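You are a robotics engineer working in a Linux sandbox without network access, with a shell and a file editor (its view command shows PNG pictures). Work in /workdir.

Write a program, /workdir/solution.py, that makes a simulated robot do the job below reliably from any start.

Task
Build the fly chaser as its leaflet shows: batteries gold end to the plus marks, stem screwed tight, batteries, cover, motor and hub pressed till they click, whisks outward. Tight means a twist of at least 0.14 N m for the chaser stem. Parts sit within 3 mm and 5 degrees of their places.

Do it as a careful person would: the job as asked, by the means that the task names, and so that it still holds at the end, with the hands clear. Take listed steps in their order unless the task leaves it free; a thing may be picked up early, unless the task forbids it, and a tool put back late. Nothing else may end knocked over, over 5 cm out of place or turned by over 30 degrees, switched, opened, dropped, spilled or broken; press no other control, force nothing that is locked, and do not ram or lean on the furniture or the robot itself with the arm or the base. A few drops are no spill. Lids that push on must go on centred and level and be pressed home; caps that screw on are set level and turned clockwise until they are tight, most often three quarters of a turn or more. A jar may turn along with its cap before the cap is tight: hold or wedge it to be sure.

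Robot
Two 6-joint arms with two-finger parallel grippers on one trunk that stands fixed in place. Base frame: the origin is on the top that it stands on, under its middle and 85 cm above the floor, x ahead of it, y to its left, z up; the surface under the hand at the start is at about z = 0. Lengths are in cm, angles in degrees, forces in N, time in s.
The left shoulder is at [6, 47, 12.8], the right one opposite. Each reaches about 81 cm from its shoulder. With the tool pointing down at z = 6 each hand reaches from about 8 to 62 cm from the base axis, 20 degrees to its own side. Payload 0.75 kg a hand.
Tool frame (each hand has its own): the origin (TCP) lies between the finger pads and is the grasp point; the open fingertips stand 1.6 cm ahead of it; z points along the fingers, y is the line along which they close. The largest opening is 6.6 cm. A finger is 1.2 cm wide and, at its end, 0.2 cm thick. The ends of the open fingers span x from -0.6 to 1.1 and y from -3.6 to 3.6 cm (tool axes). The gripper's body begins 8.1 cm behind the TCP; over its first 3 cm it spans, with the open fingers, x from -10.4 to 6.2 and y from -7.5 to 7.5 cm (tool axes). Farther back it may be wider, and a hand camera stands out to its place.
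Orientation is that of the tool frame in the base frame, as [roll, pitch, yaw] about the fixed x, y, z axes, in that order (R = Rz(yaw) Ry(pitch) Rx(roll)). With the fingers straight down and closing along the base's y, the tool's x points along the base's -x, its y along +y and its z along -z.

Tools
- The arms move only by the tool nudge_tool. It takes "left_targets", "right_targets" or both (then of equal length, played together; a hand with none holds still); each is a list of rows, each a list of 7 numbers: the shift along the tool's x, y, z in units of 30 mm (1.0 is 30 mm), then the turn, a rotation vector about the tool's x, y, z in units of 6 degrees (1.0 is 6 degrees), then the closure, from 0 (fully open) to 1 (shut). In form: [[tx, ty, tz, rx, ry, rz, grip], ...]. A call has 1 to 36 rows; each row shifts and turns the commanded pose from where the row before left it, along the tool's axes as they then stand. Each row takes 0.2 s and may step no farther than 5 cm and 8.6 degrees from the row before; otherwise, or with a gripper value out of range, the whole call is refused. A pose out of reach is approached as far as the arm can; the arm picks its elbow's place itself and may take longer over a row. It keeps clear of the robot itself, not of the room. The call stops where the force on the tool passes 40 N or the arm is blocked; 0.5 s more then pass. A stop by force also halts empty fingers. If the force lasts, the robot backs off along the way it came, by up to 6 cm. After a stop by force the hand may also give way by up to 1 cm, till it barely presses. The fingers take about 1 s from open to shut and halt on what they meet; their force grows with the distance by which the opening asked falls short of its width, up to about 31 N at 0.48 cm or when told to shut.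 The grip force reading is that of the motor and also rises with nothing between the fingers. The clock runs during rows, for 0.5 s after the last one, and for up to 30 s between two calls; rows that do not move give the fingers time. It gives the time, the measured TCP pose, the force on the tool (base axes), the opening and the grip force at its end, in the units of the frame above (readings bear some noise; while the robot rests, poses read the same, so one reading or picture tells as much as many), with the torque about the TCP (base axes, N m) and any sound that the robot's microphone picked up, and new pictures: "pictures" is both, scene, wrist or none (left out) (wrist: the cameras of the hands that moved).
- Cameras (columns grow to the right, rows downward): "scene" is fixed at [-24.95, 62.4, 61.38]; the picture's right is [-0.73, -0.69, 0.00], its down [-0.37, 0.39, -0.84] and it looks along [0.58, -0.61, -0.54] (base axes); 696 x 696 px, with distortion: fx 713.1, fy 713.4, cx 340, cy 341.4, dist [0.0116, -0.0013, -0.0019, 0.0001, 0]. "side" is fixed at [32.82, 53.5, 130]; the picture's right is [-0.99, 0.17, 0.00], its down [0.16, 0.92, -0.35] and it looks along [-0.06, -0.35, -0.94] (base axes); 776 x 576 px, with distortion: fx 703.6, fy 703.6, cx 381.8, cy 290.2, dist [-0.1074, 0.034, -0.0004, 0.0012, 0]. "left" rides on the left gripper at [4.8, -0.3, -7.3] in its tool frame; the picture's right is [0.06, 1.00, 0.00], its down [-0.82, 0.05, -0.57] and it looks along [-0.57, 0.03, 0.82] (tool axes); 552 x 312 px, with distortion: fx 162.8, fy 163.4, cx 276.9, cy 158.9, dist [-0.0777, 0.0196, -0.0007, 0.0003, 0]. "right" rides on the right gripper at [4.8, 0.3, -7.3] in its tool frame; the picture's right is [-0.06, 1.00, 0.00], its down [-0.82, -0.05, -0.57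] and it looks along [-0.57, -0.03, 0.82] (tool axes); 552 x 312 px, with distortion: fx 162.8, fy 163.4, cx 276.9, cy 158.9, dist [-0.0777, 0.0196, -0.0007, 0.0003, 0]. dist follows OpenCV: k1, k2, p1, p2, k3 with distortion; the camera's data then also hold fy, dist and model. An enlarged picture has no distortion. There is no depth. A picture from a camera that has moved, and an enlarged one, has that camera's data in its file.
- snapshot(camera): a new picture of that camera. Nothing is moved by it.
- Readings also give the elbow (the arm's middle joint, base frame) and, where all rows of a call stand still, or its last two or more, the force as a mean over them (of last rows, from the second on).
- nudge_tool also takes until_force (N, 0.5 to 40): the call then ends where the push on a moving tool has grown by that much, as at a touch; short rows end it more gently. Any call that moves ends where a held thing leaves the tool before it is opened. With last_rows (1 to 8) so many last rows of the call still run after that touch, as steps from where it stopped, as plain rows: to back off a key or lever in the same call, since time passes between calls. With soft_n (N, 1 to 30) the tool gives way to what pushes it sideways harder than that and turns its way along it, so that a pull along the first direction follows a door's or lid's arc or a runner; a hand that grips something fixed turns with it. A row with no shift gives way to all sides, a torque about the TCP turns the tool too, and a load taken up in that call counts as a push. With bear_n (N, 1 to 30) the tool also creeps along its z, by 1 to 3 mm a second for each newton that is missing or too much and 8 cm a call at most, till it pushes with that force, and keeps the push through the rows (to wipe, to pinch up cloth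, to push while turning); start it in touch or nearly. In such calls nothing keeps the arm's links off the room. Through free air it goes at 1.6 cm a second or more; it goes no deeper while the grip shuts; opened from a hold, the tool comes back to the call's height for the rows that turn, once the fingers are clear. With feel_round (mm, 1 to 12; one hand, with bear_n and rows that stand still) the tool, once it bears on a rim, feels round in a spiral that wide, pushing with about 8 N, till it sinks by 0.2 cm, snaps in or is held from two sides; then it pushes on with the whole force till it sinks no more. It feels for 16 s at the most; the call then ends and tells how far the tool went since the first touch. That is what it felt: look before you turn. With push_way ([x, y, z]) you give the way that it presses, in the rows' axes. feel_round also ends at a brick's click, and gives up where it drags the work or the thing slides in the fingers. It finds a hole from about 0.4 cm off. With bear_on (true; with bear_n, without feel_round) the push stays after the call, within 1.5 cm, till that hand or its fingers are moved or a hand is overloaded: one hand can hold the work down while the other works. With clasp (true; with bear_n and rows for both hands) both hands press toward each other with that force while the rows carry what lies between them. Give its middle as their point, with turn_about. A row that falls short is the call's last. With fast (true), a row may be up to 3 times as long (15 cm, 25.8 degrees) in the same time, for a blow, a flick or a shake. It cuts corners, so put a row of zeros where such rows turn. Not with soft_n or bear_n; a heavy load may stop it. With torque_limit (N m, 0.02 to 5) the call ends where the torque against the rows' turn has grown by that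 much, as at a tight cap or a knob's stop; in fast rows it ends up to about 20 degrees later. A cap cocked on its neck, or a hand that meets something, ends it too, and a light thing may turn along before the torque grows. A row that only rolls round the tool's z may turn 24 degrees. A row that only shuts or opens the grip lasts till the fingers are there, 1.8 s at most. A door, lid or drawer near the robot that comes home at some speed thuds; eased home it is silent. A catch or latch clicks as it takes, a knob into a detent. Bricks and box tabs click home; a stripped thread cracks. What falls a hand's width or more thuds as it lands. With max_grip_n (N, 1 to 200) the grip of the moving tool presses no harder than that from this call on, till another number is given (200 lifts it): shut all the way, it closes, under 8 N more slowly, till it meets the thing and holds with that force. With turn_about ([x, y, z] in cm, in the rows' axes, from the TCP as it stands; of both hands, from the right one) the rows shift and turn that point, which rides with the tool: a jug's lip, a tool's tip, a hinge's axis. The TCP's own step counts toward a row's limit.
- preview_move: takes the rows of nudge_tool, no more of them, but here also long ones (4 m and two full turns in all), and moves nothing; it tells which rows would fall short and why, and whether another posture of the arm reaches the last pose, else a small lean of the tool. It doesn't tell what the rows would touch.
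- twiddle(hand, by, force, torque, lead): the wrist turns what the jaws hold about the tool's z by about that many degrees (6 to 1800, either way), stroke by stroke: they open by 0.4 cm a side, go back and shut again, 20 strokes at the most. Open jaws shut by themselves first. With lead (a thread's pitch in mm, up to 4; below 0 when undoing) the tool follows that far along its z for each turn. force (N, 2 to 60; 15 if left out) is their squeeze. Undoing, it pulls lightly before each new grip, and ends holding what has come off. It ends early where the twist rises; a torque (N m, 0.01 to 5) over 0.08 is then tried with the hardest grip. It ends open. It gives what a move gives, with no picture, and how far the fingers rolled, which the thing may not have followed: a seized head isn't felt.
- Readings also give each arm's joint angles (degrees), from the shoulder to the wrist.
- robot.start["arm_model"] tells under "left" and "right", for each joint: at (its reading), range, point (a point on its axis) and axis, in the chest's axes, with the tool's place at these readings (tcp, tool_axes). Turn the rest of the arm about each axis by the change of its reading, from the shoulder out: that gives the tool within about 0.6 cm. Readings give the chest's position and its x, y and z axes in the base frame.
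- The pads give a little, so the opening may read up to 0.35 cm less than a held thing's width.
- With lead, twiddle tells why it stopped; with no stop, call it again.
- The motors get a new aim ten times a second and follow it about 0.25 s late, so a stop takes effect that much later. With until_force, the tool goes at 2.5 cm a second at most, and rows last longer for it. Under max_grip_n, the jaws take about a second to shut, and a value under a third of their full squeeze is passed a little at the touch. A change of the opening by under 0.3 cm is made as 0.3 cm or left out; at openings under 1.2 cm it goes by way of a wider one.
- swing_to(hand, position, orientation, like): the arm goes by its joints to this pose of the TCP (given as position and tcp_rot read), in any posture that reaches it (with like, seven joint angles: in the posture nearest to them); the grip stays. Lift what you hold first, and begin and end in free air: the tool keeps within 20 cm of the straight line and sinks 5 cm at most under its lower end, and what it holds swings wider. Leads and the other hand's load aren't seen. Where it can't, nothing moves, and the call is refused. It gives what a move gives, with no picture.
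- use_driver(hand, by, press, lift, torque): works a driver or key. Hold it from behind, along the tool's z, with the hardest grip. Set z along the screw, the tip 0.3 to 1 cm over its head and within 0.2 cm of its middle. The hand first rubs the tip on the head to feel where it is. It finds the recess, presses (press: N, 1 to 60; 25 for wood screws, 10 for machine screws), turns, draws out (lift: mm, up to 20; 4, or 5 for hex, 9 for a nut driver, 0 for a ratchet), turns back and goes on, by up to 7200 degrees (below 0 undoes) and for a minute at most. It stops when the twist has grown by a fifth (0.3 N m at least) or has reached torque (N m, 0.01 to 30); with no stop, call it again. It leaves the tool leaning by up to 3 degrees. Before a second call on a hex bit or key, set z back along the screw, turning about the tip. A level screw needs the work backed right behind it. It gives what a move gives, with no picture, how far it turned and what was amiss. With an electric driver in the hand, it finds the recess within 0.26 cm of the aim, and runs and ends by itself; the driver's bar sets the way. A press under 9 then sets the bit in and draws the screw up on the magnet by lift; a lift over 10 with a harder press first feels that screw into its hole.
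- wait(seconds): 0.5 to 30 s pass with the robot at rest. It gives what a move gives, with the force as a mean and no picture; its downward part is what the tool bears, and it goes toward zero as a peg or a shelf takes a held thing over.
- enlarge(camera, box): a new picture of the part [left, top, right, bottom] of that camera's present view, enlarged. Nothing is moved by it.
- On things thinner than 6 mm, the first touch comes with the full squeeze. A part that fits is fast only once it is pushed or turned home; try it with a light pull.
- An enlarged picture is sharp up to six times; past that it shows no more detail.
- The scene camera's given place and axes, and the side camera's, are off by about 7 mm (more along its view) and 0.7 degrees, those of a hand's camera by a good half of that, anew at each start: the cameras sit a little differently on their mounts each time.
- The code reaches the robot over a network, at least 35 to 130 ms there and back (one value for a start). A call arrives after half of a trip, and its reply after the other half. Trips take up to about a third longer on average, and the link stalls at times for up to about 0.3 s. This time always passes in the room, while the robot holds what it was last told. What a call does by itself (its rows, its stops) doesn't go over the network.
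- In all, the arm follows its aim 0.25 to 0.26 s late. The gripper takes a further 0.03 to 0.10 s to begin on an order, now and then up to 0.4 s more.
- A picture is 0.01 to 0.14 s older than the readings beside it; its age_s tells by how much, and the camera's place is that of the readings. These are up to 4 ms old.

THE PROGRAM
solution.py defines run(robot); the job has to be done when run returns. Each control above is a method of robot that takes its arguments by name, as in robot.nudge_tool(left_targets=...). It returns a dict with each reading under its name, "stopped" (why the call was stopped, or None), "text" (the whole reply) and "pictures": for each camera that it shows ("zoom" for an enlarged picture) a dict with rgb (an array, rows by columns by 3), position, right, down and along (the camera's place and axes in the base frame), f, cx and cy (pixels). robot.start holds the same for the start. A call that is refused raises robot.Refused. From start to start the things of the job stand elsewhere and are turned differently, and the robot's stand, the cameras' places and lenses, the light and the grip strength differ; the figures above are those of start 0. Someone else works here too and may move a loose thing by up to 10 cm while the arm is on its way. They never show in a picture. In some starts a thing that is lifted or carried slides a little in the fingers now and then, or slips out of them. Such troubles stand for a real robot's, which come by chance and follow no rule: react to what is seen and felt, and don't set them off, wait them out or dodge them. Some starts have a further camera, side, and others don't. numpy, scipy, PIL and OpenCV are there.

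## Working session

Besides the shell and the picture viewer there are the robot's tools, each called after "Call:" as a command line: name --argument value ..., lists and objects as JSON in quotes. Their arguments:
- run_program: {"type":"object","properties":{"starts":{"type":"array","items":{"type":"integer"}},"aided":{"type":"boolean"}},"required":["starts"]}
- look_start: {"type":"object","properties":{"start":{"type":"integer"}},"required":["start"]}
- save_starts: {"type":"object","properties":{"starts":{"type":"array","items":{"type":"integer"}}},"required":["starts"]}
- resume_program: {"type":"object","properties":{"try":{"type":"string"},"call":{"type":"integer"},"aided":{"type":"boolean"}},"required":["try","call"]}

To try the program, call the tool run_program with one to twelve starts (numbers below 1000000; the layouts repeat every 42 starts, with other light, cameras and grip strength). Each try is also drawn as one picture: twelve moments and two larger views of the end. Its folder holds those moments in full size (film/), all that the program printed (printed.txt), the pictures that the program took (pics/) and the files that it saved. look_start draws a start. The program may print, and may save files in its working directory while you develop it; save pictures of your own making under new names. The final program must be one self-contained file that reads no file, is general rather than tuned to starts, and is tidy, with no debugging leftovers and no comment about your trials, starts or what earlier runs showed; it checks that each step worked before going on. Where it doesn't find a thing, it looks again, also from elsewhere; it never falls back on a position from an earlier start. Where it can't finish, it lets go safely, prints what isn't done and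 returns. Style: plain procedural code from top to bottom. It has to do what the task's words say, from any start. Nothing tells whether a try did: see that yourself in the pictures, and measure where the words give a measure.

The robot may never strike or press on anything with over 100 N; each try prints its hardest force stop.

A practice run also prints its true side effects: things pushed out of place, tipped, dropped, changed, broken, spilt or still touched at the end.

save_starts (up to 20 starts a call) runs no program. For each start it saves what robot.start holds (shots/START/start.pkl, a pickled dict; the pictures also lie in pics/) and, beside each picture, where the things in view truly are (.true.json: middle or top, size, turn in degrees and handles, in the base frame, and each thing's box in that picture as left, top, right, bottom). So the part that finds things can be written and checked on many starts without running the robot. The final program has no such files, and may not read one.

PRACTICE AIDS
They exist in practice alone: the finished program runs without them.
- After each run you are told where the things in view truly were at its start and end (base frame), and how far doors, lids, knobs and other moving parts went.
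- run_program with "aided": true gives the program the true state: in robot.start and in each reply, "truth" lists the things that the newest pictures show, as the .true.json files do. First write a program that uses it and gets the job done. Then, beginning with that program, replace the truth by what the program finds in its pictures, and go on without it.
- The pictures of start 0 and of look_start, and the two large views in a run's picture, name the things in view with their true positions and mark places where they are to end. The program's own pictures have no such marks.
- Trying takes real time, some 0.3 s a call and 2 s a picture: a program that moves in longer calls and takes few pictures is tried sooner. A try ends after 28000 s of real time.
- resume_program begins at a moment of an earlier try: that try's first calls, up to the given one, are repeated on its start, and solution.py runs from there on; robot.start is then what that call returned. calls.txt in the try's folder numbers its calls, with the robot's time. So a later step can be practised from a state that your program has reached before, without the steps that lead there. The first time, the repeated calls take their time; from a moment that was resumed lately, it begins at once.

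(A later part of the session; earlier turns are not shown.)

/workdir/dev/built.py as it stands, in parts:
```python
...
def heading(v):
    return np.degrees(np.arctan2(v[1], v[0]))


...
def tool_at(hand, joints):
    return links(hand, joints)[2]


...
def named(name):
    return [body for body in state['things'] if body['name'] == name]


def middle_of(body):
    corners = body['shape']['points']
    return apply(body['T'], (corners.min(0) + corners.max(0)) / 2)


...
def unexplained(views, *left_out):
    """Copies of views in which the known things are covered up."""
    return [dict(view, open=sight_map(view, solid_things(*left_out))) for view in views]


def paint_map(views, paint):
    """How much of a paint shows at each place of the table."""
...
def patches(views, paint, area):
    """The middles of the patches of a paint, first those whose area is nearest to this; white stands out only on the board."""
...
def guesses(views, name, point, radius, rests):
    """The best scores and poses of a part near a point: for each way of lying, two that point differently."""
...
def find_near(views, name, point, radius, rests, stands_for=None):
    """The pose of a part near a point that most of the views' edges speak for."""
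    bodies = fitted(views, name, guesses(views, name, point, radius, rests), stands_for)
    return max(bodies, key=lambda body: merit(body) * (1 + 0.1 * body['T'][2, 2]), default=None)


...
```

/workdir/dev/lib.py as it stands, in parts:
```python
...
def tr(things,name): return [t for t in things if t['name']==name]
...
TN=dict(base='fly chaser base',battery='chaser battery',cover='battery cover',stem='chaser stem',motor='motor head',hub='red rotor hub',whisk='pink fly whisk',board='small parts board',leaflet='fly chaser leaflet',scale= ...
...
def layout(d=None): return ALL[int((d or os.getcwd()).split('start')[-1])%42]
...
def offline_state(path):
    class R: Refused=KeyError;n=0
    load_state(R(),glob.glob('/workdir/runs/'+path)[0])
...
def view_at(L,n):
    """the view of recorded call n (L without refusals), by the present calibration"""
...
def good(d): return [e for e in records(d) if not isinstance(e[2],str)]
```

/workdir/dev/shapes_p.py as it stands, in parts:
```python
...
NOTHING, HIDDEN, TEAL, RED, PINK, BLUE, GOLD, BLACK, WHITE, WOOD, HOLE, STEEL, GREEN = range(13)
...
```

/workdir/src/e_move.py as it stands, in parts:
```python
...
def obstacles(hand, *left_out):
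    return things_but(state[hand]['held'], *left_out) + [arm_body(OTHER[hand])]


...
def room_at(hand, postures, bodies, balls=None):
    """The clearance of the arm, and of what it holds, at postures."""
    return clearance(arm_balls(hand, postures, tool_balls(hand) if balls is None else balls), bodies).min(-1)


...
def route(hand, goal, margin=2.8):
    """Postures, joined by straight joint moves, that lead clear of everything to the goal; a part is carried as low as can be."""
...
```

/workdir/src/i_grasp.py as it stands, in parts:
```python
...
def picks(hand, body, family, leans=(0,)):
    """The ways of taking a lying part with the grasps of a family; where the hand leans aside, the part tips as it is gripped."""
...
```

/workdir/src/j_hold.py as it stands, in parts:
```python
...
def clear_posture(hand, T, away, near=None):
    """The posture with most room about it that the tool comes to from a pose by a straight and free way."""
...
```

```bash
cd /workdir; awk '$1>758 && $1<1260' runs/059_start6/log.txt | cut -c1-230 | head -90; ls runs/059_start6/fit0[89]*
```

```text
766 whisk    m0.70 d[-0.09  0.    0.01] yaw 0 tilt 90/90
766   by board 0.7 [-0.18 -0.17  0.33 -0.04 -0.01 -0.03]
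766 misfit [ -8.65  -2.44 -19.52] 168.02
766 plan left handover 30.66 [ 6.93 -1.31  1.  ] [ 0.02  0.28 -0.96] 0.18 1.8 
772 hover 0.77 110 [ 0.01 -0.17  0.88 -2.9   0.67  0.05]
785 creep 190:-5,5/0 174:0,0/0 165:-2,5/1 150:0,5/1 136:-1,7/2 121:3,1/2 105:1,4/3 87:4,-1/4 69:0,-1/3 49:4,-3/4 31:-3,-1/4 11:1,-3/3 [-0.06 -0.01  0.12]
786 shut 0.08 33.5
790 held 0.85 [-0.   -0.02  0.74 -1.07 -3.53 -0.07]
790 carry left handover 18.95
790 meet 18.95 [0.55 0.   1.95] [-0.59  0.   -0.81]
797 held 0.84 [ 0.01 -0.01  0.11  0.52 -0.2  -0.11]
805 held 0.82 [ 0.03  0.04 -0.02  0.81 -0.12 -0.44]
810 hover 0.86 67 [-0.02 -0.22  0.09  0.88  1.12 -0.78]
820 creep 184:-3,-1/0 161:-3,-1/0 137:-5,0/0 123:-3,-1/0 99:-3,1/0 83:2,0/0 56:4,1/0 29:7,6/0 7:7,10/0 [-0.08  0.08  0.04]
821 shut 1.3 33.1
828 held 0.87 [ 0.02 -0.05  0.06  1.55 -0.04 -1.15]
828 carry right direct 2.05
833 held 0.93 [-0.01  0.02 -0.   -0.46 -0.18  0.27]
836 cmp 0.92 0.0 held [-0.01 -0.   -0.    0.02 -0.09  0.04] on [ 0.  0.  0. -0. -0.  0.]
843 cmp 0.93 0.89 held [-0.01  0.   -0.   -0.19 -0.06  0.22] on [-0.21 -0.03  0.06  0.09 -0.36  0.35]
847 cmp 0.92 0.88 held [-0.    0.    0.01 -0.22  0.04  0.16] on [ 0.04  0.01  0.01  0.34 -0.01 -0.09]
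852 creep 69:12,-6/0 70:10,-6/2 40:13,-4/6 11:-11,3/5 -9:-8,2/5 [-0.05  0.04  0.12]
866 creep 68:-5,4/0 54:3,0/1 49:4,5/0 49:5,0/2 48:4,-1/2 47:3,-6/3 47:4,-6/3 47:5,-6/3 46:7,-3/3 47:8,0/2 46:11,0/4 46:11,1/3 46:7,2/0 46:7,2/0 [ 0.07  0.03 -0.46]
869 cmp 0.83 0.84 held [-0.01 -0.02  0.01  1.41 -0.12 -0.99] on [-0.09 -0.08  0.    0.83 -0.4  -0.15]
869 misfit [-0.08  0.07  1.18] 2.04
873 held 0.94 [ 0.02  0.02 -0.02 -1.27  0.16  0.98]
878 cmp 0.92 0.86 held [-0.02  0.01  0.   -0.29 -0.13  0.15] on [ 0.02  0.02 -0.03 -0.12 -0.04  0.02]
889 creep 77:23,1/0 70:10,-3/3 68:9,-5/4 30:-13,-1/3 11:-14,4/2 -11:-9,9/2 -11:10,0/-2 -9:11,0/-2 -7:15,-1/-1 -1:11,-7/0 -9:2,12/-5 [-0.06  0.08 -0.03]
897 creep 83:-4,10/0 97:-8,-15/10 94:-2,-12/5 57:-1,-5/9 52:-1,-2/10 49:3,3/5 49:3,6/7 50:1,-4/12 [ 0.   -0.04 -0.5 ]
900 cmp 0.84 0.83 held [-0.   -0.02  0.01  1.4  -0.01 -0.99] on [-0.    0.02  0.03  0.22 -0.14  0.02]
900 misfit [-0.03  0.05  1.18] 1.74
904 held 0.93 [ 0.02  0.01 -0.02 -0.78  0.14  0.62]
909 cmp 0.91 0.86 held [-0.01  0.01  0.01 -0.38 -0.05  0.22] on [ 0.01 -0.02 -0.01 -0.08 -0.03  0.  ]
916 creep 86:12,-9/0 102:12,-22/7 101:13,-20/8 96:-5,-7/5 77:-3,-6/9 60:-5,6/3 60:-6,8/8 [ 0.02  0.04 -0.62]
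933 creep 142:5,6/0 137:18,-3/2 97:-8,-3/1 72:-6,-6/1 40:-2,3/2 40:-2,1/2 33:-1,12/-3 34:-5,2/3 35:-5,-1/4 35:-4,0/3 34:-4,1/4 34:-3,1/3 34:-3,2/0 33:-1,5/-1 33:-1,6/-2 31:0,9/-3 37:2,-1/2 [ 0.02 -0.02 -0.37]
936 cmp 0.83 0.83 held [-0.01 -0.02  0.01  1.22 -0.14 -0.88] on [ 0.02 -0.   -0.02 -0.05 -0.25  0.02]
936 misfit [-0.03  0.16  1.1 ] 2.19
940 held 0.93 [ 0.02  0.02 -0.02 -0.98  0.18  0.73]
944 cmp 0.91 0.86 held [-0.01  0.01  0.   -0.33 -0.06  0.22] on [-0.05  0.03  0.04 -0.02 -0.11  0.  ]
953 creep 91:-24,-5/0 79:-18,-5/6 72:-1,-11/6 22:7,-7/5 1:7,-8/5 -4:8,-2/5 -8:-13,4/3 -9:-8,3/1 -11:-6,4/1 [-0.05  0.04  0.11]
964 creep 69:-4,6/0 70:2,4/1 69:2,-4/3 45:1,-15/7 45:2,-16/9 40:10,3/2 39:12,5/3 41:9,1/6 44:2,-11/10 43:3,-7/9 43:3,-3/6 [ 0.02 -0.01 -0.42]
967 cmp 0.85 0.85 held [-0.02 -0.02  0.01  1.36 -0.15 -1.  ] on [-0.06 -0.11 -0.02  0.76 -0.08 -0.13]
967 misfit [-0.16 -0.08  1.17] 1.5
971 held 0.9 [ 0.02  0.01 -0.01 -0.97  0.18  0.77]
976 cmp 0.91 0.84 held [-0.01  0.01  0.01 -0.43 -0.08  0.22] on [ 0.01  0.1   0.02 -0.27  0.06  0.02]
980 creep 83:8,-7/0 68:6,-9/-3 38:4,2/-2 35:1,2/0 [0.03 0.05 0.1 ]
994 creep 70:5,7/0 70:6,7/-1 72:2,-2/0 48:1,-1/0 46:0,-2/0 48:0,-6/2 47:1,-4/3 46:2,-2/2 46:1,-1/2 46:1,-1/2 45:4,0/1 45:4,-1/2 45:4,-1/1 44:5,0/1 [ 0.02 -0.01 -0.46]
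997 cmp 0.83 0.85 held [-0.01 -0.03  0.01  1.47 -0.07 -1.04] on [-0.04 -0.03 -0.01  0.09  0.    0.01]
997 misfit [0.09 0.08 1.18] 2.4
1001 held 0.94 [ 0.03  0.02 -0.02 -1.35  0.19  0.99]
1005 cmp 0.89 0.86 held [-0.02 -0.    0.01  0.35 -0.14 -0.3 ] on [ 0.01  0.03  0.03 -0.14  0.12  0.01]
1012 creep 83:18,10/0 96:0,-5/4 82:-3,-10/6 35:-5,-6/5 9:23,-9/3 -3:-8,2/6 -7:-11,3/4 [-0.03  0.01  0.08]
1024 creep 72:-1,3/0 45:1,-8/5 45:0,-14/7 44:5,-11/5 42:5,-7/7 42:6,-6/8 41:9,-3/9 38:14,5/3 38:12,6/5 38:11,4/5 38:11,5/3 45:-7,-12/9 [-0.06 -0.1  -0.44]
1027 cmp 0.84 0.86 held [-0.   -0.01  0.01  0.7   0.04 -0.5 ] on [-0.04  0.    0.    0.94 -0.25 -0.17]
1027 misfit [-0.3   0.12  1.17] 2.85
1031 held 0.89 [ 0.01  0.02 -0.02 -1.04  0.05  0.78]
1031 TROUBLE the whisk does not go in
1043 chaser 0.63 [ 0.19  0.05 -0.01  0.24  0.33 -0.63]
1045 held 0.92 [ 0.    0.01  0.   -0.4   0.04  0.29]
1045 carry right direct 1.58
1050 held 0.92 [-0.01 -0.01 -0.01  0.52 -0.13 -0.37]
1053 cmp 0.92 0.0 held [ 0.    0.01 -0.   -0.17  0.03  0.1 ] on [ 0.  0.  0. -0.  0. -0.]
1060 cmp 0.92 0.84 held [-0.   -0.01 -0.    0.17 -0.03 -0.1 ] on [-0.24 -0.04 -0.06 -1.34  0.38  1.01]
1064 cmp 0.83 0.83 held [-0.01 -0.02  0.02  1.14 -0.02 -0.82] on [ 0.01  0.02  0.03  0.23  0.03 -0.04]
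1072 creep 76:-1,5/0 75:-2,3/2 53:-4,1/5 32:-6,1/4 9:-7,-2/4 -30:-7,3/5 -34:-7,3/4 -34:-7,2/2 [ 0.05 -0.02  0.34]
1081 creep 46:4,-2/0 47:4,-4/1 44:4,-15/6 44:0,-21/8 40:5,-10/4 41:2,-11/9 40:9,-6/8 40:9,-4/6 40:8,-6/9 [ 0.19  0.11 -0.39]
1084 cmp 0.83 0.81 held [-0.01 -0.    0.01  0.24 -0.12 -0.18] on [-0.12 -0.25 -0.04  1.   -0.49 -0.25]
1084 misfit [-0.14 -0.09  1.17] 1.84
1088 held 0.89 [ 0.02  0.02 -0.02 -1.22  0.14  0.86]
1093 cmp 0.83 0.81 held [-0.02 -0.02  0.01  0.93 -0.09 -0.65] on [ 0.12  0.28  0.01 -0.82  0.56  0.2 ]
1100 creep 86:2,30/0 89:-2,16/0 89:0,7/0 50:9,5/0 53:8,1/-1 50:1,-3/0 25:-2,-5/0 [-0.01 -0.04  0.1 ]
1114 creep 69:-2,-5/0 52:-4,-4/0 50:-5,-10/1 49:-4,-10/1 50:-3,-11/3 46:7,1/0 44:14,10/1 45:12,4/0 48:1,-10/3 46:7,2/0 46:9,4/-2 47:4,-3/1 49:0,-4/1 49:0,-4/2 [ 0.01 -0.01 -0.49]
1117 cmp 0.85 0.83 held [-0.   -0.    0.01  0.11 -0.   -0.09] on [-0.03 -0.06  0.02  0.04 -0.3  -0.  ]
1117 misfit [-0.08  0.02  1.17] 4.1
1121 held 0.92 [ 0.02  0.02 -0.02 -1.38  0.13  0.97]
1125 cmp 0.82 0.84 held [-0.02 -0.02  0.01  1.25 -0.12 -0.87] on [ 0.    0.03 -0.01 -0.12  0.16  0.07]
1131 creep 80:-15,3/0 83:-17,-3/5 78:4,-18/7 42:-13,-7/5 33:4,-9/5 17:5,-3/7 [0.06 0.   0.35]
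1144 creep 45:6,0/0 45:1,-11/1 45:-3,-14/4 45:-3,-14/5 42:2,-4/0 42:-1,-7/5 42:-1,-8/5 41:-1,-5/5 41:5,1/2 40:6,3/2 40:8,5/0 40:6,4/3 40:7,6/-2 [-0.03 -0.02 -0.43]
1147 cmp 0.8 0.81 held [-0.01 -0.    0.    0.22 -0.04 -0.18] on [ 0.04 -0.03  0.    0.4  -0.17 -0.06]
1147 misfit [-0.1   0.14  1.17] 2.3
1151 held 0.85 [ 0.02  0.02 -0.02 -1.45  0.13  1.04]
1156 cmp 0.82 0.83 held [-0.02 -0.02  0.01  1.15 -0.13 -0.84] on [ 0.    0.02 -0.   -0.38  0.21  0.11]
1161 creep 77:1,2/0 81:-2,2/2 55:0,3/2 48:-3,1/3 16:-2,4/2 [-0.04  0.01  0.02]
1175 creep 78:-5,0/0 50:0,4/0 46:-1,-3/0 44:-4,0/1 44:-4,-4/2 44:-4,-5/2 44:-3,-2/3 44:-2,-1/3 43:-1,-1/3 43:0,-2/3 43:0,3/4 43:1,4/0 43:1,4/0 43:2,4/0 [ 0.03  0.08 -0.42]
1178 cmp 0.84 0.83 held [-0.01 -0.01  0.    0.37 -0.06 -0.23] on [-0.1  -0.06 -0.02  0.34 -0.39 -0.07]
1178 misfit [ 0.   -0.07  1.16] 2.1
1182 held 0.93 [ 0.03  0.03 -0.01 -1.4   0.18  0.96]
1186 cmp 0.83 0.84 held [-0.02 -0.02  0.01  0.92 -0.11 -0.63] on [ 0.08  0.09  0.04 -0.31  0.27  0.11]
1192 creep 81:8,-10/0 84:-1,-18/8 70:-8,-7/4 60:-13,-6/7 41:7,-7/8 35:2,0/8 [ 0.02  0.01 -0.33]
1207 creep 113:2,-2/0 86:3,-3/0 58:2,-1/0 44:2,-9/0 43:4,-7/-2 43:5,-7/2 44:1,-13/6 42:4,-10/1 42:4,-7/2 41:4,-7/6 41:3,-4/6 41:1,-4/6 41:2,-1/6 41:4,0/6 41:3,1/6 [ 0.04  0.02 -0.4 ]
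runs/059_start6/fit0836_025.jpg
runs/059_start6/fit0843_026.jpg
runs/059_start6/fit0847_027.jpg
runs/059_start6/fit0869_028.jpg
runs/059_start6/fit0878_029.jpg
runs/059_start6/fit0900_030.jpg
runs/059_start6/fit0909_031.jpg
runs/059_start6/fit0936_032.jpg
runs/059_start6/fit0944_033.jpg
runs/059_start6/fit0967_034.jpg
runs/059_start6/fit0976_035.jpg
runs/059_start6/fit0997_036.jpg
```

```bash
cd /workdir/runs/059_start6; python3 -c "
import cv2,numpy as np
cv2.imwrite('/tmp/v.png',np.vstack([cv2.imread(f) for f in ('fit0847_027.jpg','fit0869_028.jpg','fit0997_036.jpg')]))"; awk '$1>2176 && $1<2290' log.txt | cut -c1-230
```

```text
2187 chaser 0.6 [-0.37  0.22  0.11 -0.45 -0.1   0.37]
2187 lay [ 23.2  -16.69   2.23] [0.09 0.01 1.  ]
2194 held 0.9 [ 0.   -0.    0.01  0.03  0.01  0.04]
2206 creep 157:-2,4/0 134:-2,5/0 118:-5,5/-1 95:-5,4/0 77:-2,2/0 57:0,11/0 35:2,9/0 13:0,6/0 13:0,5/3 13:0,5/5 13:-1,3/8 [-0.    0.02 -0.13]
2215 whisk    m0.56 d[0.18 0.08 0.02] yaw 0 tilt 5/5
2215   by board 0.95 [0.05 0.   0.02 0.   0.01 0.01]
2215 misfit [ 10.44  12.26 -18.81] 65.25
2215 plan left direct 7.3 [-0.08  0.    2.21] [ 0.09 -0.08 -0.99] 1.4 1.8 
2223 hover 0.91 89 [-0.06  0.17  0.04  0.35 -1.11 -0.  ]
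2233 creep 188:-15,-1/0 163:-7,0/-1 145:-6,1/0 119:-3,1/-1 105:-2,5/0 83:-1,5/0 62:2,4/0 44:5,3/0 26:4,5/-1 [ 0.09 -0.   -0.05]
2234 shut 1.29 33.0
2238 held 0.87 [-0.17 -0.02 -0.33  0.86 -0.09  0.31]
2238 carry left direct 1.39
2243 held 0.76 [ 0.03  0.   -0.04 -0.06  0.04 -0.03]
2246 cmp 0.95 0.76 held [-0.14 -0.01  0.2  -0.16  2.92 -0.04] on [ 0.03  0.03 -0.02 -0.8  -1.12  0.34]
2253 cmp 0.9 0.84 held [ 0.1   0.01 -0.16  0.09 -1.43  0.23] on [ 0.02 -0.01 -0.01  0.07 -0.68  0.06]
2257 cmp 0.89 0.84 held [ 0.02 -0.01 -0.02  0.13 -0.47 -0.2 ] on [-0.02  0.    0.01 -0.2   0.03  0.03]
2262 creep 89:-23,-8/0 83:-13,-3/0 52:2,-6/0 42:-1,0/-1 16:-2,1/-1 [-0.01 -0.02  0.08]
2266 creep 72:1,-3/0 59:-1,4/0 33:3,0/0 14:6,3/0 [0.06 0.04 0.07]
2269 cmp 0.8 0.81 held [-0.03 -0.01  0.01 -0.04 -0.93 -0.18] on [-0.03 -0.   -0.02 -0.37 -0.01 -0.11]
2269 misfit [ 0.09 -0.03  0.63] 1.6
2273 creep 63:7,7/0 45:6,5/0 25:7,6/0 9:1,2/0 [-0.    0.02 -0.04]
2285 whisk    m0.69 d[-0.09 -0.    0.03] yaw 0 tilt 4/3
2285   by hub 0.81 [-0.03  0.06 -0.17  0.46 -0.18  0.11]
2285 misfit [0.11 0.   0.08] 2.52
2285 HOME whisk [([29.5, -15.7, 1.2], 9.0, 9), ([19.0, 4.0, 21.3], -103.0, 3)]
```

View /tmp/v.png

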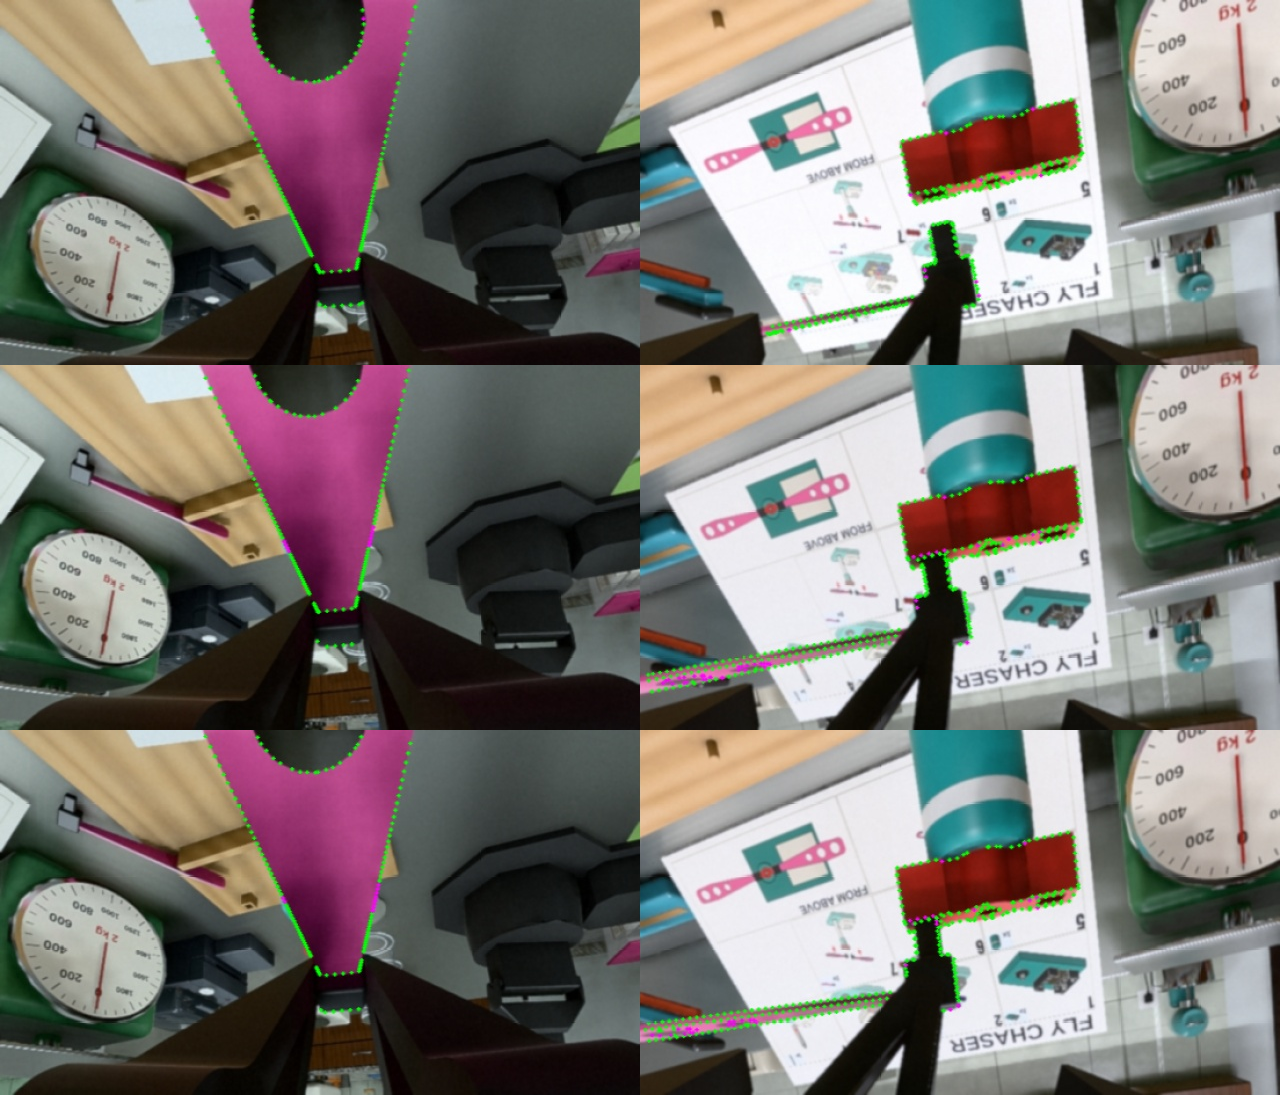

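```bash
cd /workdir; awk '$1>861 && $1<1160' runs/059_start3/log.txt | cut -c1-230 | head -70; echo; awk '$1>356 && $1<410' runs/059_start5/log.txt | cut -c1-230; echo;  awk '$1>108 && $1<126' runs/059_start1/log.txt | cut -c1-230; echo; awk '$1>100 && $1<200' runs/059_start12/log.txt | cut -c1-230
```

```text
869 whisk    m0.78 d[0.28 0.   0.14] yaw -0 tilt 9/9
869 misfit [  3.01 -14.68 -19.3 ] 53.05
869 plan left direct 30.52 [-0.28  0.    1.97] [ 0.36 -0.29 -0.88] 1.4 0.8 lean
875 hover 0.79 88 [ 0.07 -0.12 -0.21 -0.89 -1.28 -0.48]
882 creep 191:-9,-3/0 167:7,8/-1 148:10,-1/0 139:8,-2/2 137:8,-2/11 134:-5,4/9 [ 0.45 -0.38 -1.2 ]
882 TROUBLE the fingers do not get at the whisk
894 chaser 0.76 [-0.02 -0.06  0.02 -0.04 -0.11 -0.15]
904 whisk    m0.84 d[ 0.29 -0.08 -0.09] yaw 0 tilt 9/9
904 misfit [  3.02 -14.69 -19.62] 52.69
904 plan left relay 42.61 [0.41 0.   1.83] [ 0.06  0.35 -0.94] 1.4 1.8 
905 TROUBLE no free way for the left arm
915 chaser 0.69 [-0.02  0.06  0.01  0.07  0.13  0.01]
924 whisk    m0.69 d[ 0.27 -0.02  0.1 ] yaw -0 tilt 9/9
924 misfit [  3.  -14.7 -19.4] 52.93
924 plan left relay 43.5 [4.7  0.   1.88] [ 0.02  0.15 -0.99] 1.6 1.8 
925 TROUBLE no free way for the left arm
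935 chaser 0.7 [ 0.06 -0.08 -0.   -0.09 -0.22 -0.18]
943 whisk    m0.75 d[ 0.31 -0.06  0.03] yaw -0 tilt 9/9
943 misfit [  3.11 -14.7  -19.5 ] 52.62
943 plan left relay 44.76 [3.2  0.   1.88] [ 0.04  0.15 -0.99] 1.6 1.8 
944 TROUBLE no free way for the left arm
955 chaser 0.72 [-0.   -0.01  0.   -0.03 -0.05  0.08]
964 whisk    m0.78 d[ 0.33 -0.14 -0.05] yaw -0 tilt 9/9
964 misfit [  2.99 -14.69 -19.61] 52.8
964 plan left relay 45.21 [0.48 0.   2.13] [ 0.07  0.35 -0.94] 1.4 1.8 
965 TROUBLE no free way for the left arm
979 chaser 0.68 [-0.03  0.01  0.03 -0.02  0.12  0.03]
987 whisk    m0.71 d[ 0.3  -0.11 -0.03] yaw -0 tilt 9/9
987 misfit [  3.01 -14.71 -19.57] 52.9
987 plan left direct 44.73 [-0.41  0.    2.27] [ 0.38 -0.3  -0.88] 1.4 0.8 lean
992 hover 0.81 86 [ 0.04 -0.03 -0.03 -0.59 -0.38 -0.4 ]
1002 creep 181:1,-14/0 158:-7,-14/-1 143:-4,-2/0 124:-6,0/-2 104:-6,-8/0 98:-16,-2/2 96:-26,-1/8 93:-30,-1/5 90:-33,-3/8 [ 0.02 -0.31 -0.9 ]
1002 TROUBLE the fingers do not get at the whisk
1015 chaser 0.74 [ 0.02  0.05 -0.05  0.12  0.03 -0.04]
1024 whisk    m0.82 d[0.32 0.06 0.03] yaw -0 tilt 9/9
1024 misfit [  3.06 -14.69 -19.45] 52.63
1024 plan left relay 45.78 [3.2  0.   1.88] [ 0.03  0.15 -0.99] 1.6 1.8 
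1025 TROUBLE no free way for the left arm
1036 chaser 0.65 [ 0.03 -0.01 -0.04  0.1  -0.09  0.15]
1043 whisk    m0.73 d[0.31 0.05 0.04] yaw -0 tilt 9/9
1043 misfit [  3.02 -14.67 -19.46] 52.91
1043 plan left relay 46.51 [4.3  0.   1.88] [ 0.04  0.15 -0.99] 1.6 1.8 
1051 hover 0.88 116 [ 0.04 -0.09  0.03 -0.01  0.18  0.  ]
1061 creep 185:-5,0/0 161:2,-7/0 139:1,-1/0 123:-5,1/0 105:0,-3/0 79:-4,-4/-1 63:-2,-7/0 45:-6,-3/0 23:0,-4/0 [-0.03 -0.   -0.01]
1062 shut 1.73 32.6
1066 held 0.79 [ 0.   -0.03 -0.11 -1.43  0.16  0.38]
1066 carry left relay 32.25
1066 lay [38.28 33.5   2.23] [-0.09 -0.01  1.  ]
1066 TROUBLE no free way for the left arm
1077 chaser 0.69 [ 0.02 -0.06  0.07 -0.29  0.04 -0.45]
1079 held 0.82 [ 0.   -0.01  0.    0.4   0.34 -0.03]
1079 carry left relay 30.4
1079 lay [26.25  0.6   2.23] [0.08 0.03 1.  ]
1088 held 0.7 [ 0.48  0.02  0.03  1.23 -0.54 -0.48]
1098 creep 149:1,2/0 149:-9,7/2 143:-14,17/3 134:-16,18/3 121:-3,-3/1 108:-6,-2/4 95:-8,1/4 [-0.08 -0.03 -0.85]
1107 whisk    m0.89 d[ 0.44 -0.04 -0.  ] yaw 1 tilt 8/9
1107 misfit [ -4.17  13.18 -19.65] 71.13
1107 plan left direct 6.39 [-0.08  0.    2.21] [ 0.05  0.05 -1.  ] 1.4 1.8 
1112 hover 0.93 89 [-0.05 -0.07  0.1  -0.87 -0.58  0.12]
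1126 creep 164:-4,-5/0 159:-5,6/0 132:1,-6/0 128:0,-2/1 125:0,6/2 116:0,7/2 109:1,11/3 80:7,-1/3 80:2,3/3 61:6,3/4 62:5,10/4 50:6,7/3 50:-8,-11/1 [-0.04 -0.1  -0.5 ]
1126 TROUBLE the fingers do not get at the whisk
1138 chaser 0.69 [-0.    0.04 -0.04  0.12 -0.06  0.44]
1146 whisk    m0.85 d[ 0.42 -0.02 -0.01] yaw 1 tilt 8/9
1146 misfit [ -4.15  13.29 -19.61] 70.76
1146 plan left direct 21.2 [0.2  0.   1.78] [-0.13 -0.06 -0.99] 1.4 1.8 
1151 hover 0.92 95 [ 0.01 -0.03  0.04  0.82  0.15 -0.32]

363 stem     m0.50 d[ 0.4  -0.43 -0.02] yaw -90 tilt 0/0
363   by board 0.94 [ 0.76 -1.14 -0.96  0.    0.   -0.01]
363   by motor 0.67 [ 0.17 -0.12 -0.27 -1.56  0.38 -0.4 ]
363 misfit [ 3.44 17.03 -2.39] 0.54
363 plan left direct 1.61 [ 0.05 -0.08 10.51] [ 0.1  -0.17 -0.98] 2.18 1.8 
369 hover 0.57 133 [-0.1   0.04  0.02 -0.04  0.   -0.  ]
383 creep 161:0,-4/0 160:-2,0/1 153:-5,6/1 127:0,0/1 127:-2,3/1 123:-6,5/2 104:-2,-2/1 96:-3,3/2 95:-4,6/3 93:-4,5/3 87:-1,4/2 86:0,3/2 [ 0.12 -0.15 -0.72]
383 TROUBLE the fingers do not get at the stem
393 chaser 0.8 [-0.06  0.09 -0.05 -0.36 -0.06 -0.54]
401 stem     m0.56 d[ 0.36 -0.52 -0.13] yaw -90 tilt 0/0
401   by board 0.92 [-0.5   0.91  0.2  -0.05  0.15 -0.13]
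401   by motor 0.78 [-0.02 -0.06  0.04  1.42 -0.37  0.19]
401 misfit [ 3.41 17.26 -2.57] 0.28
401 plan right direct 7.28 [-0.04 -0.35  9.19] [ 0.07  0.67 -0.74] 2.18 1.8 
409 hover 0.65 133 [-0.16  0.02  0.17 -0.15  0.28 -0.  ]

113 hover 0.69 124 [ 0.1   0.05  0.22 -0.29  0.07  0.56]
123 creep 178:3,9/0 154:3,2/0 139:-2,7/0 127:0,3/0 101:5,1/-1 91:2,0/0 71:4,-4/0 43:6,-6/0 32:2,-7/0 [-0.05 -0.06 -0.01]
124 shut 0.0 26.3
125 TROUBLE the fingers missed the battery

101 cal 39 [ 3.  6.  3.  4.  1.  2.  2.  3.  2.  3. 10.  2.  1.  4.  2.  5.  2.  4.  2.  6.  3.  1.  1.  1.  4.  7.  3.  4.  4. 19. 10.  3.  5.  1.  3.  1.  1.  5.  9.] [-0.53 -0.17  0.2   0.63  2.36  0.1 ] [ 0.05 -0.18  0.01  0.7
101 found whisk[35. 18.  2.]0.68 whisk[40. 31.  1.]0.88 battery[32.  9.  2.]0.79 battery[14. 17.  1.]0.86 motor[ 46. -27.   2.]0.74 hub[ 31. -30.   2.]0.75 cover[ 20. -18.   3.]0.68 stem[ 37. -19.   8.]0.62
108 battery  m0.78 d[-0.64  0.18  0.05] yaw 1 tilt 1/11
108 misfit [  3.84 -11.47  -2.53] 17.64
108 plan left direct 6.15 [-0.2   0.    1.08] [ 0.01  0.   -1.  ] 1.44 1.8 
113 hover 0.03 128 [ 0.07  0.   -0.11 -0.08 -0.46 -0.22]
113 TROUBLE the battery is not where it was seen
124 chaser 0.78 [-0.04 -0.03  0.05  0.09  0.14  0.04]
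134 misfit [  3.79 -11.5   -2.61] 17.68
134 TROUBLE the battery is not where it should be
145 chaser 0.71 [ 0.01  0.09 -0.03  0.42 -0.35  0.09]
187 found whisk[35. 18.  2.]0.68 whisk[40. 31.  1.]0.88 battery[14. 17.  1.]0.86 motor[ 46. -27.   2.]0.74 hub[ 31. -30.   2.]0.75 cover[ 20. -18.   3.]0.68 stem[ 37. -19.   8.]0.62 battery[37.  5.  2.]0.77
197 battery  m0.64 d[-0.69  0.13  0.08] yaw 0 tilt 1/74
197 misfit [-0.23 -7.01 -2.6 ] 19.95
197 plan left direct 7.59 [0.2  0.   1.08] [ 0.   -0.01 -1.  ] 1.44 1.8 
```

```bash
cd /workdir; cat dev/world.py | head -40; ls runs/059_start3/ck* runs/059_start3/film; cat > /tmp/a.py <<'E'
exec(open('/workdir/dev/lib.py').read())
offline_state('059_start3/ck_0861*')
body=[b for b in named('whisk') if not b.get('fixed')][0]
hub=named('hub')[0]
goals=[hub['T']@JOINTS['whisk']['seats'][1]]
for b in state['things']: print(b['name'],b['T'][:3,3],heading(b['T'][:3,0]).round())
for fam in GRASPS['whisk']:
    P=sorted(picks('left',body,fam),key=lambda p:p['cost'])[:3]
    for p in P:
        T=body['T']@p['reach']
        state['left']['closure']=0;state['reading']['left_opening']=p['open']
        q=clear_posture('left',T,-T[:3,2]);t=time.time()
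        try:r=len(route('left',q))
        except NoWay:r='NO'
        bodies=obstacles('left')
        print(round(p['cost'],1),T[:3,3],T[:3,2],q,tool_at('left',q)[:3,3],r,round(time.time()-t,1),sorted((round(float(room_at('left',q,[b])),1),b.get('name','arm')) for b in bodies)[:3])
E
python3 /tmp/a.py
```

```text
"""a world made from the truth of a layout"""
def world(s):
    th=ALL[s];offline_state('045_start24/ck_0101*')
    for h in HANDS:state[h]['offsets']=np.zeros(6)
    B=[make_body('table',np.eye(4)),make_body('trunk',np.eye(4))]
    for n,k in(('board','small parts board'),('leaflet','fly chaser leaflet'),('scale','market dial scale')):
        for t in tr(th,k):B.append(make_body(n,pose(rot((t['yaw']+90)*Z),[*t['centre'][:2],0])))
    have=[b['name'] for b in B]
    if 'board' not in have:B.append(make_body('board',shift(32.2,tr(th,'order card')[0]['centre'][1]+38 if tr(th,'order card') else 16,0)))
    y=[b for b in B if b['name']=='board'][0]['T'][1,3]
    if 'leaflet' not in have:B.append(make_body('leaflet',shift(58,y-10.5,0)))
    if 'scale' not in have:B.append(make_body('scale',shift(*(tr(th,'market dial scale pan') or [dict(centre=(58.4,y+22))])[0]['centre'][:2],0)@shift(-.4,0,0)))
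    board=[b for b in B if b['name']=='board'][0]['T'];B.append(make_body('printer',shift(58.3,board[1,3]+41,0)))
    B+=[zone((-13, 3), (43, 90), (0, 11), board), zone((3, 50), (51, 90), (0, 30), board),zone((8, 18), (-80, -38), (0, 4), board), zone((18, 40), (-80, -33), (0, 19), board)]
    state['things']=B
    for n in('base','battery','cover','stem','motor','hub','whisk'):
        for t in tr(th,TN[n]):
            k=t['tilt'];R=turn(t['yaw']*Z)
            if n=='motor':R=R@turn((-90,0,0))
            if n in('hub','whisk'):R=R@turn((90,0,0) if 60<k<120 else (180,0,0) if k>120 else (0,5*(k>8),0))
            b=make_body(n,R);b['T']=shift(t['centre']-middle_of(b))@R
            low=corners_of(b)[:,2].min();lev=BOARD_Z*(t['foot_top_z'][0]>.5)
            if low<lev or n=='battery' and low<lev+.2:b['T']=shift(0,0,lev-low)@b['T']
            B.append(b)
runs/059_start3/ck_0104_stock.pkl
runs/059_start3/ck_0128_battery.pkl
runs/059_start3/ck_0167_battery.pkl
runs/059_start3/ck_0176_battery_home.pkl
runs/059_start3/ck_0200_battery.pkl
runs/059_start3/ck_0238_battery.pkl
runs/059_start3/ck_0247_battery_home.pkl
runs/059_start3/ck_0276_cover.pkl
runs/059_start3/ck_0330_cover.pkl
runs/059_start3/ck_0339_cover_home.pkl
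runs/059_start3/ck_0369_stem.pkl
runs/059_start3/ck_0410_stem.pkl
runs/059_start3/ck_0493_stem.pkl
runs/059_start3/ck_0501_stem_home.pkl
runs/059_start3/ck_0528_motor.pkl
runs/059_start3/ck_0572_motor.pkl
runs/059_start3/ck_0623_motor.pkl
runs/059_start3/ck_0630_motor_home.pkl
runs/059_start3/ck_0655_hub.pkl
runs/059_start3/ck_0672_hub.pkl
runs/059_start3/ck_0700_hub.pkl
runs/059_start3/ck_0738_hub.pkl
runs/059_start3/ck_0775_hub.pkl
runs/059_start3/ck_0782_hub_home.pkl
runs/059_start3/ck_0810_whisk.pkl
runs/059_start3/ck_0852_whisk.pkl
runs/059_start3/ck_0861_whisk_home.pkl
runs/059_start3/ck_1063_whisk.pkl
runs/059_start3/ck_1100_whisk.pkl
runs/059_start3/ck_1166_whisk.pkl
runs/059_start3/ck_1206_whisk.pkl
runs/059_start3/ck_1215_whisk_home.pkl

runs/059_start3/film:
00_0s.png
01_53s.png
02_88s.png
03_161s.png
04_221s.png
05_339s.png
06_482s.png
07_742s.png
08_868s.png
09_1072s.png
10_1255s.png
11_1424s.png
table [ 0.    0.   -0.15] 0.0
trunk [0. 0. 0.] 0.0
board [31.14  7.29 -0.15] 0.0
base [27.57 13.01  0.76] 14.0
zone [32.6   6.02 -0.03] 0.0
zone [32.6   6.02 -0.03] 0.0
zone [32.6   6.02 -0.03] 0.0
zone [32.6   6.02 -0.03] 0.0
leaflet [57.23 -4.41 -0.41] 1.0
scale [56.78 29.32  0.28] -11.0
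printer [58.52 47.43 -0.12] 1.0
whisk [41.86 24.88  2.06] -99.0
whisk [30.66 15.62 21.58] 134.0
battery [24.27 13.86  4.03] 14.0
battery [25.05 10.73  4.05] 14.0
motor [32.07 14.07 15.33] 14.0
hub [32.1  14.11 19.98] 133.0
cover [24.66 12.29  2.95] 14.0
stem [32.11 14.16  3.31] 14.0
10.0 [41.71 24.2   3.8 ] [ 0.07  0.35 -0.93] [ 42.93  25.02  85.11 -18.    81.4  -51.6 ] [41.34 22.46  8.47] NO 6.0 [(1.4, 'scale'), (2.3, 'motor'), (2.8, 'hub')]
11.2 [41.69 24.1   4.08] [ 0.07  0.35 -0.93] [ 42.67  25.24  86.07 -18.11  80.2  -51.47] [41.4  22.7   7.82] NO 6.6 [(1.8, 'scale'), (2.6, 'motor'), (3.0, 'stem')]
18.9 [41.1  20.4   3.25] [ 0.04  0.15 -0.99] [ 41.68  23.28  86.33  -8.32  74.44 125.04] [40.89 19.66  8.19] 3 2.7 [(1.4, 'motor'), (1.9, 'stem'), (2.0, 'scale')]
19.5 [41.28 21.48  3.42] [ 0.04  0.15 -0.99] [ 40.34  22.69  88.97  -8.51  72.24 -55.95] [41.11 20.88  7.37] NO 7.9 [(1.9, 'scale'), (2.4, 'hub'), (2.6, 'motor')]
19.7 [41.09 20.36  3.55] [ 0.04  0.15 -0.99] [ 41.74  23.13  85.98  -8.3   74.95 125.01] [40.88 19.61  8.49] NO 5.2 [(1.3, 'motor'), (1.9, 'scale'), (2.0, 'stem')]
```

```bash
cd /workdir; grep found runs/059_start11/log.txt runs/058_start9/log.txt | cut -c1-250; cat >> dev/lib.py <<'E'
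def stock_views(d):
    """the views that take_stock found the parts in; the state is that at the end of it, without the parts"""
    offline_state(d+'/ck_*_stock.pkl');n=int(glob.glob('/workdir/runs/'+d+'/ck_*_stock.pkl')[0].split('ck_')[1][:4])
    L=good('/workdir/runs/'+d);V=[]
    for k in range(1,n+1):
        if L[k][0]=='enlarge':
            b=L[k][1]['box']
            if b[2]-b[0] in(300,552) and b[1]==0:V.append(view_at(L,k))
    state['things']=[b for b in state['things'] if b['name'] not in JOINTS]
    return V,L
E
cat > /tmp/a.py <<'E'
exec(open('/workdir/dev/lib.py').read())
ims=[]
for d in ('059_start1','059_start11','058_start9'):
    V,L=stock_views(d);print(d,len(V),[(t['centre'],t['yaw']) for t in tr(layout(d),TN['cover'])])
    U=unexplained(V,*named('base'))
    m=paint_map(U,WHITE);ims.append(cv2.resize((m*255).astype(np.uint8),None,fx=3,fy=3))
    for p in patches(U,WHITE,50):
        g=guesses(U,'cover',p,4,PARTS['cover']['rests'][:1]);b=find_near(U,'cover',p,4,PARTS['cover']['rests'][:1])
        print('  patch',p,[(round(s,2),T[:3,3]) for s,T in g],b and (b['match'],middle_of(b)))
cv2.imwrite('/tmp/v.png',np.vstack(ims))
E
python3 /tmp/a.py
```

```text
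runs/059_start11/log.txt:103 found whisk[42. 27.  2.]0.73 whisk[32. 27.  3.]0.53 battery[19. 25.  1.]0.63 battery[22. 35.  2.]0.64 hub[ 30. -22.   2.]0.66 cover[ 29. -10.   3.]0.55 stem[38. -9.  8.]0.53
runs/059_start11/log.txt:145 found whisk[42. 27.  2.]0.73 whisk[32. 27.  3.]0.53 battery[19. 25.  1.]0.63 battery[22. 35.  2.]0.64 hub[ 30. -22.   2.]0.66 cover[ 29. -10.   3.]0.55 stem[38. -9.  8.]0.53
runs/059_start11/log.txt:191 found whisk[42. 27.  2.]0.73 whisk[32. 27.  3.]0.53 battery[19. 25.  1.]0.63 battery[22. 35.  2.]0.64 hub[ 30. -22.   2.]0.66 cover[ 29. -10.   3.]0.55 stem[38. -9.  8.]0.53
runs/059_start11/log.txt:233 found whisk[42. 27.  2.]0.73 whisk[32. 27.  3.]0.53 battery[19. 25.  1.]0.63 battery[22. 35.  2.]0.64 hub[ 30. -22.   2.]0.66 cover[ 29. -10.   3.]0.55 stem[38. -9.  8.]0.53
runs/059_start11/log.txt:492 found whisk[42. 27.  2.]0.73 whisk[32. 27.  3.]0.53 hub[ 30. -22.   2.]0.66 stem[38. -9.  8.]0.53 cover[ 33. -15.   3.]0.55
runs/059_start11/log.txt:792 found whisk[42. 27.  2.]0.73 whisk[32. 27.  3.]0.53 hub[ 30. -22.   2.]0.66
runs/059_start11/log.txt:849 found whisk[42. 27.  2.]0.73 whisk[32. 27.  3.]0.53 hub[ 30. -22.   2.]0.66
runs/059_start11/log.txt:906 found whisk[42. 27.  2.]0.73 whisk[32. 27.  3.]0.53 hub[ 30. -22.   2.]0.66
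runs/059_start11/log.txt:958 found whisk[42. 27.  2.]0.73 whisk[32. 27.  3.]0.53 hub[ 30. -22.   2.]0.66
runs/059_start11/log.txt:1011 found whisk[42. 27.  2.]0.73 whisk[32. 27.  3.]0.53 hub[ 30. -22.   2.]0.66 motor[ 46. -26.   2.]0.87
runs/058_start9/log.txt:102 found whisk[44. 28.  2.]0.71 whisk[32. 27.  3.]0.70 battery[36. 31.  2.]0.75 battery[19. 38.  1.]0.86 motor[ 40. -19.   2.]0.68 hub[ 34. -20.   2.]0.78 cover[ 28. -28.   2.]0.42 stem[38. -9.  7.]0.57
runs/058_start9/log.txt:325 found whisk[44. 28.  2.]0.71 whisk[32. 27.  3.]0.70 motor[ 40. -19.   2.]0.68 hub[ 34. -20.   2.]0.78 stem[38. -9.  7.]0.57 cover[23. -9.  3.]0.73
059_start1 32 [([29.3, -14.1, 2.8], 31.0)]
  patch [26.75 27.5   1.8 ] [(np.float64(0.22), array([29.05, 26.2 ,  0.8 ])), (np.float64(0.19), array([26.35, 23.5 ,  0.8 ]))] None
  patch [23.   37.75  1.8 ] [(np.float64(0.34), array([19.45, 37.8 ,  0.8 ])), (np.float64(0.31), array([19.9 , 40.05,  0.8 ]))] None
  patch [33.   37.25  1.8 ] [(np.float64(0.21), array([31.25, 40.  ,  0.8 ])), (np.float64(0.21), array([34.4, 38.2,  0.8]))] None
  patch [27.25 -0.5   1.8 ] [(np.float64(0.58), array([25.95,  3.15,  0.8 ])), (np.float64(0.56), array([26.4,  3.6,  0.8]))] (np.float64(0.4054500342763885), array([26.23,  3.47,  2.17]))
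059_start11 88 [([29.5, -9.7, 2.8], 146.0)]
  patch [32.5  27.25  1.8 ] [(np.float64(0.2), array([35.25, 24.15,  0.8 ])), (np.float64(0.17), array([34.8 , 24.15,  0.8 ]))] None
  patch [ 29.5 -10.    1.8] [(np.float64(0.61), array([29.55, -9.95,  0.8 ])), (np.float64(0.36), array([29.55, -9.95,  0.8 ]))] (np.float64(0.5989760895921997), array([29.33, -9.98,  2.76]))
  patch [27.5   5.75  1.8 ] [(np.float64(0.38), array([24.4 ,  4.45,  2.99])), (np.float64(0.37), array([24.4 ,  3.1 ,  2.99]))] None
  patch [39.25 25.25  1.8 ] [(np.float64(0.16), array([43.35, 25.3 ,  0.8 ])), (np.float64(0.15), array([41.55, 22.15,  0.8 ]))] None
  patch [ 40.5 -12.5   1.8] [(np.float64(0.17), array([ 42.8, -14.7,   0.8])), (np.float64(0.15), array([ 42.35, -13.8 ,   0.8 ]))] None
058_start9 32 [([23.6, -9.1, 2.8], 150.0)]
  patch [39.75 -2.    1.8 ] [(np.float64(0.15), array([41.15, -0.15,  0.8 ])), (np.float64(0.1), array([38.9 , -1.05,  0.8 ]))] None
  patch [36.  27.5  1.8] [(np.float64(0.22), array([36.5, 28. ,  0.8])), (np.float64(0.2), array([36.95, 28.45,  0.8 ]))] None
  patch [26.75  1.    1.8 ] [(np.float64(0.26), array([25.45, -3.  ,  0.8 ])), (np.float64(0.22), array([24.55,  4.2 ,  0.8 ]))] None
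  patch [ 28.75 -23.25   1.8 ] [(np.float64(0.39), array([ 29.25, -27.25,   0.8 ])), (np.float64(0.39), array([ 28.8 , -27.25,   0.8 ]))] (np.float64(0.41460880630939667), array([ 28.78, -28.24,   2.37]))
```

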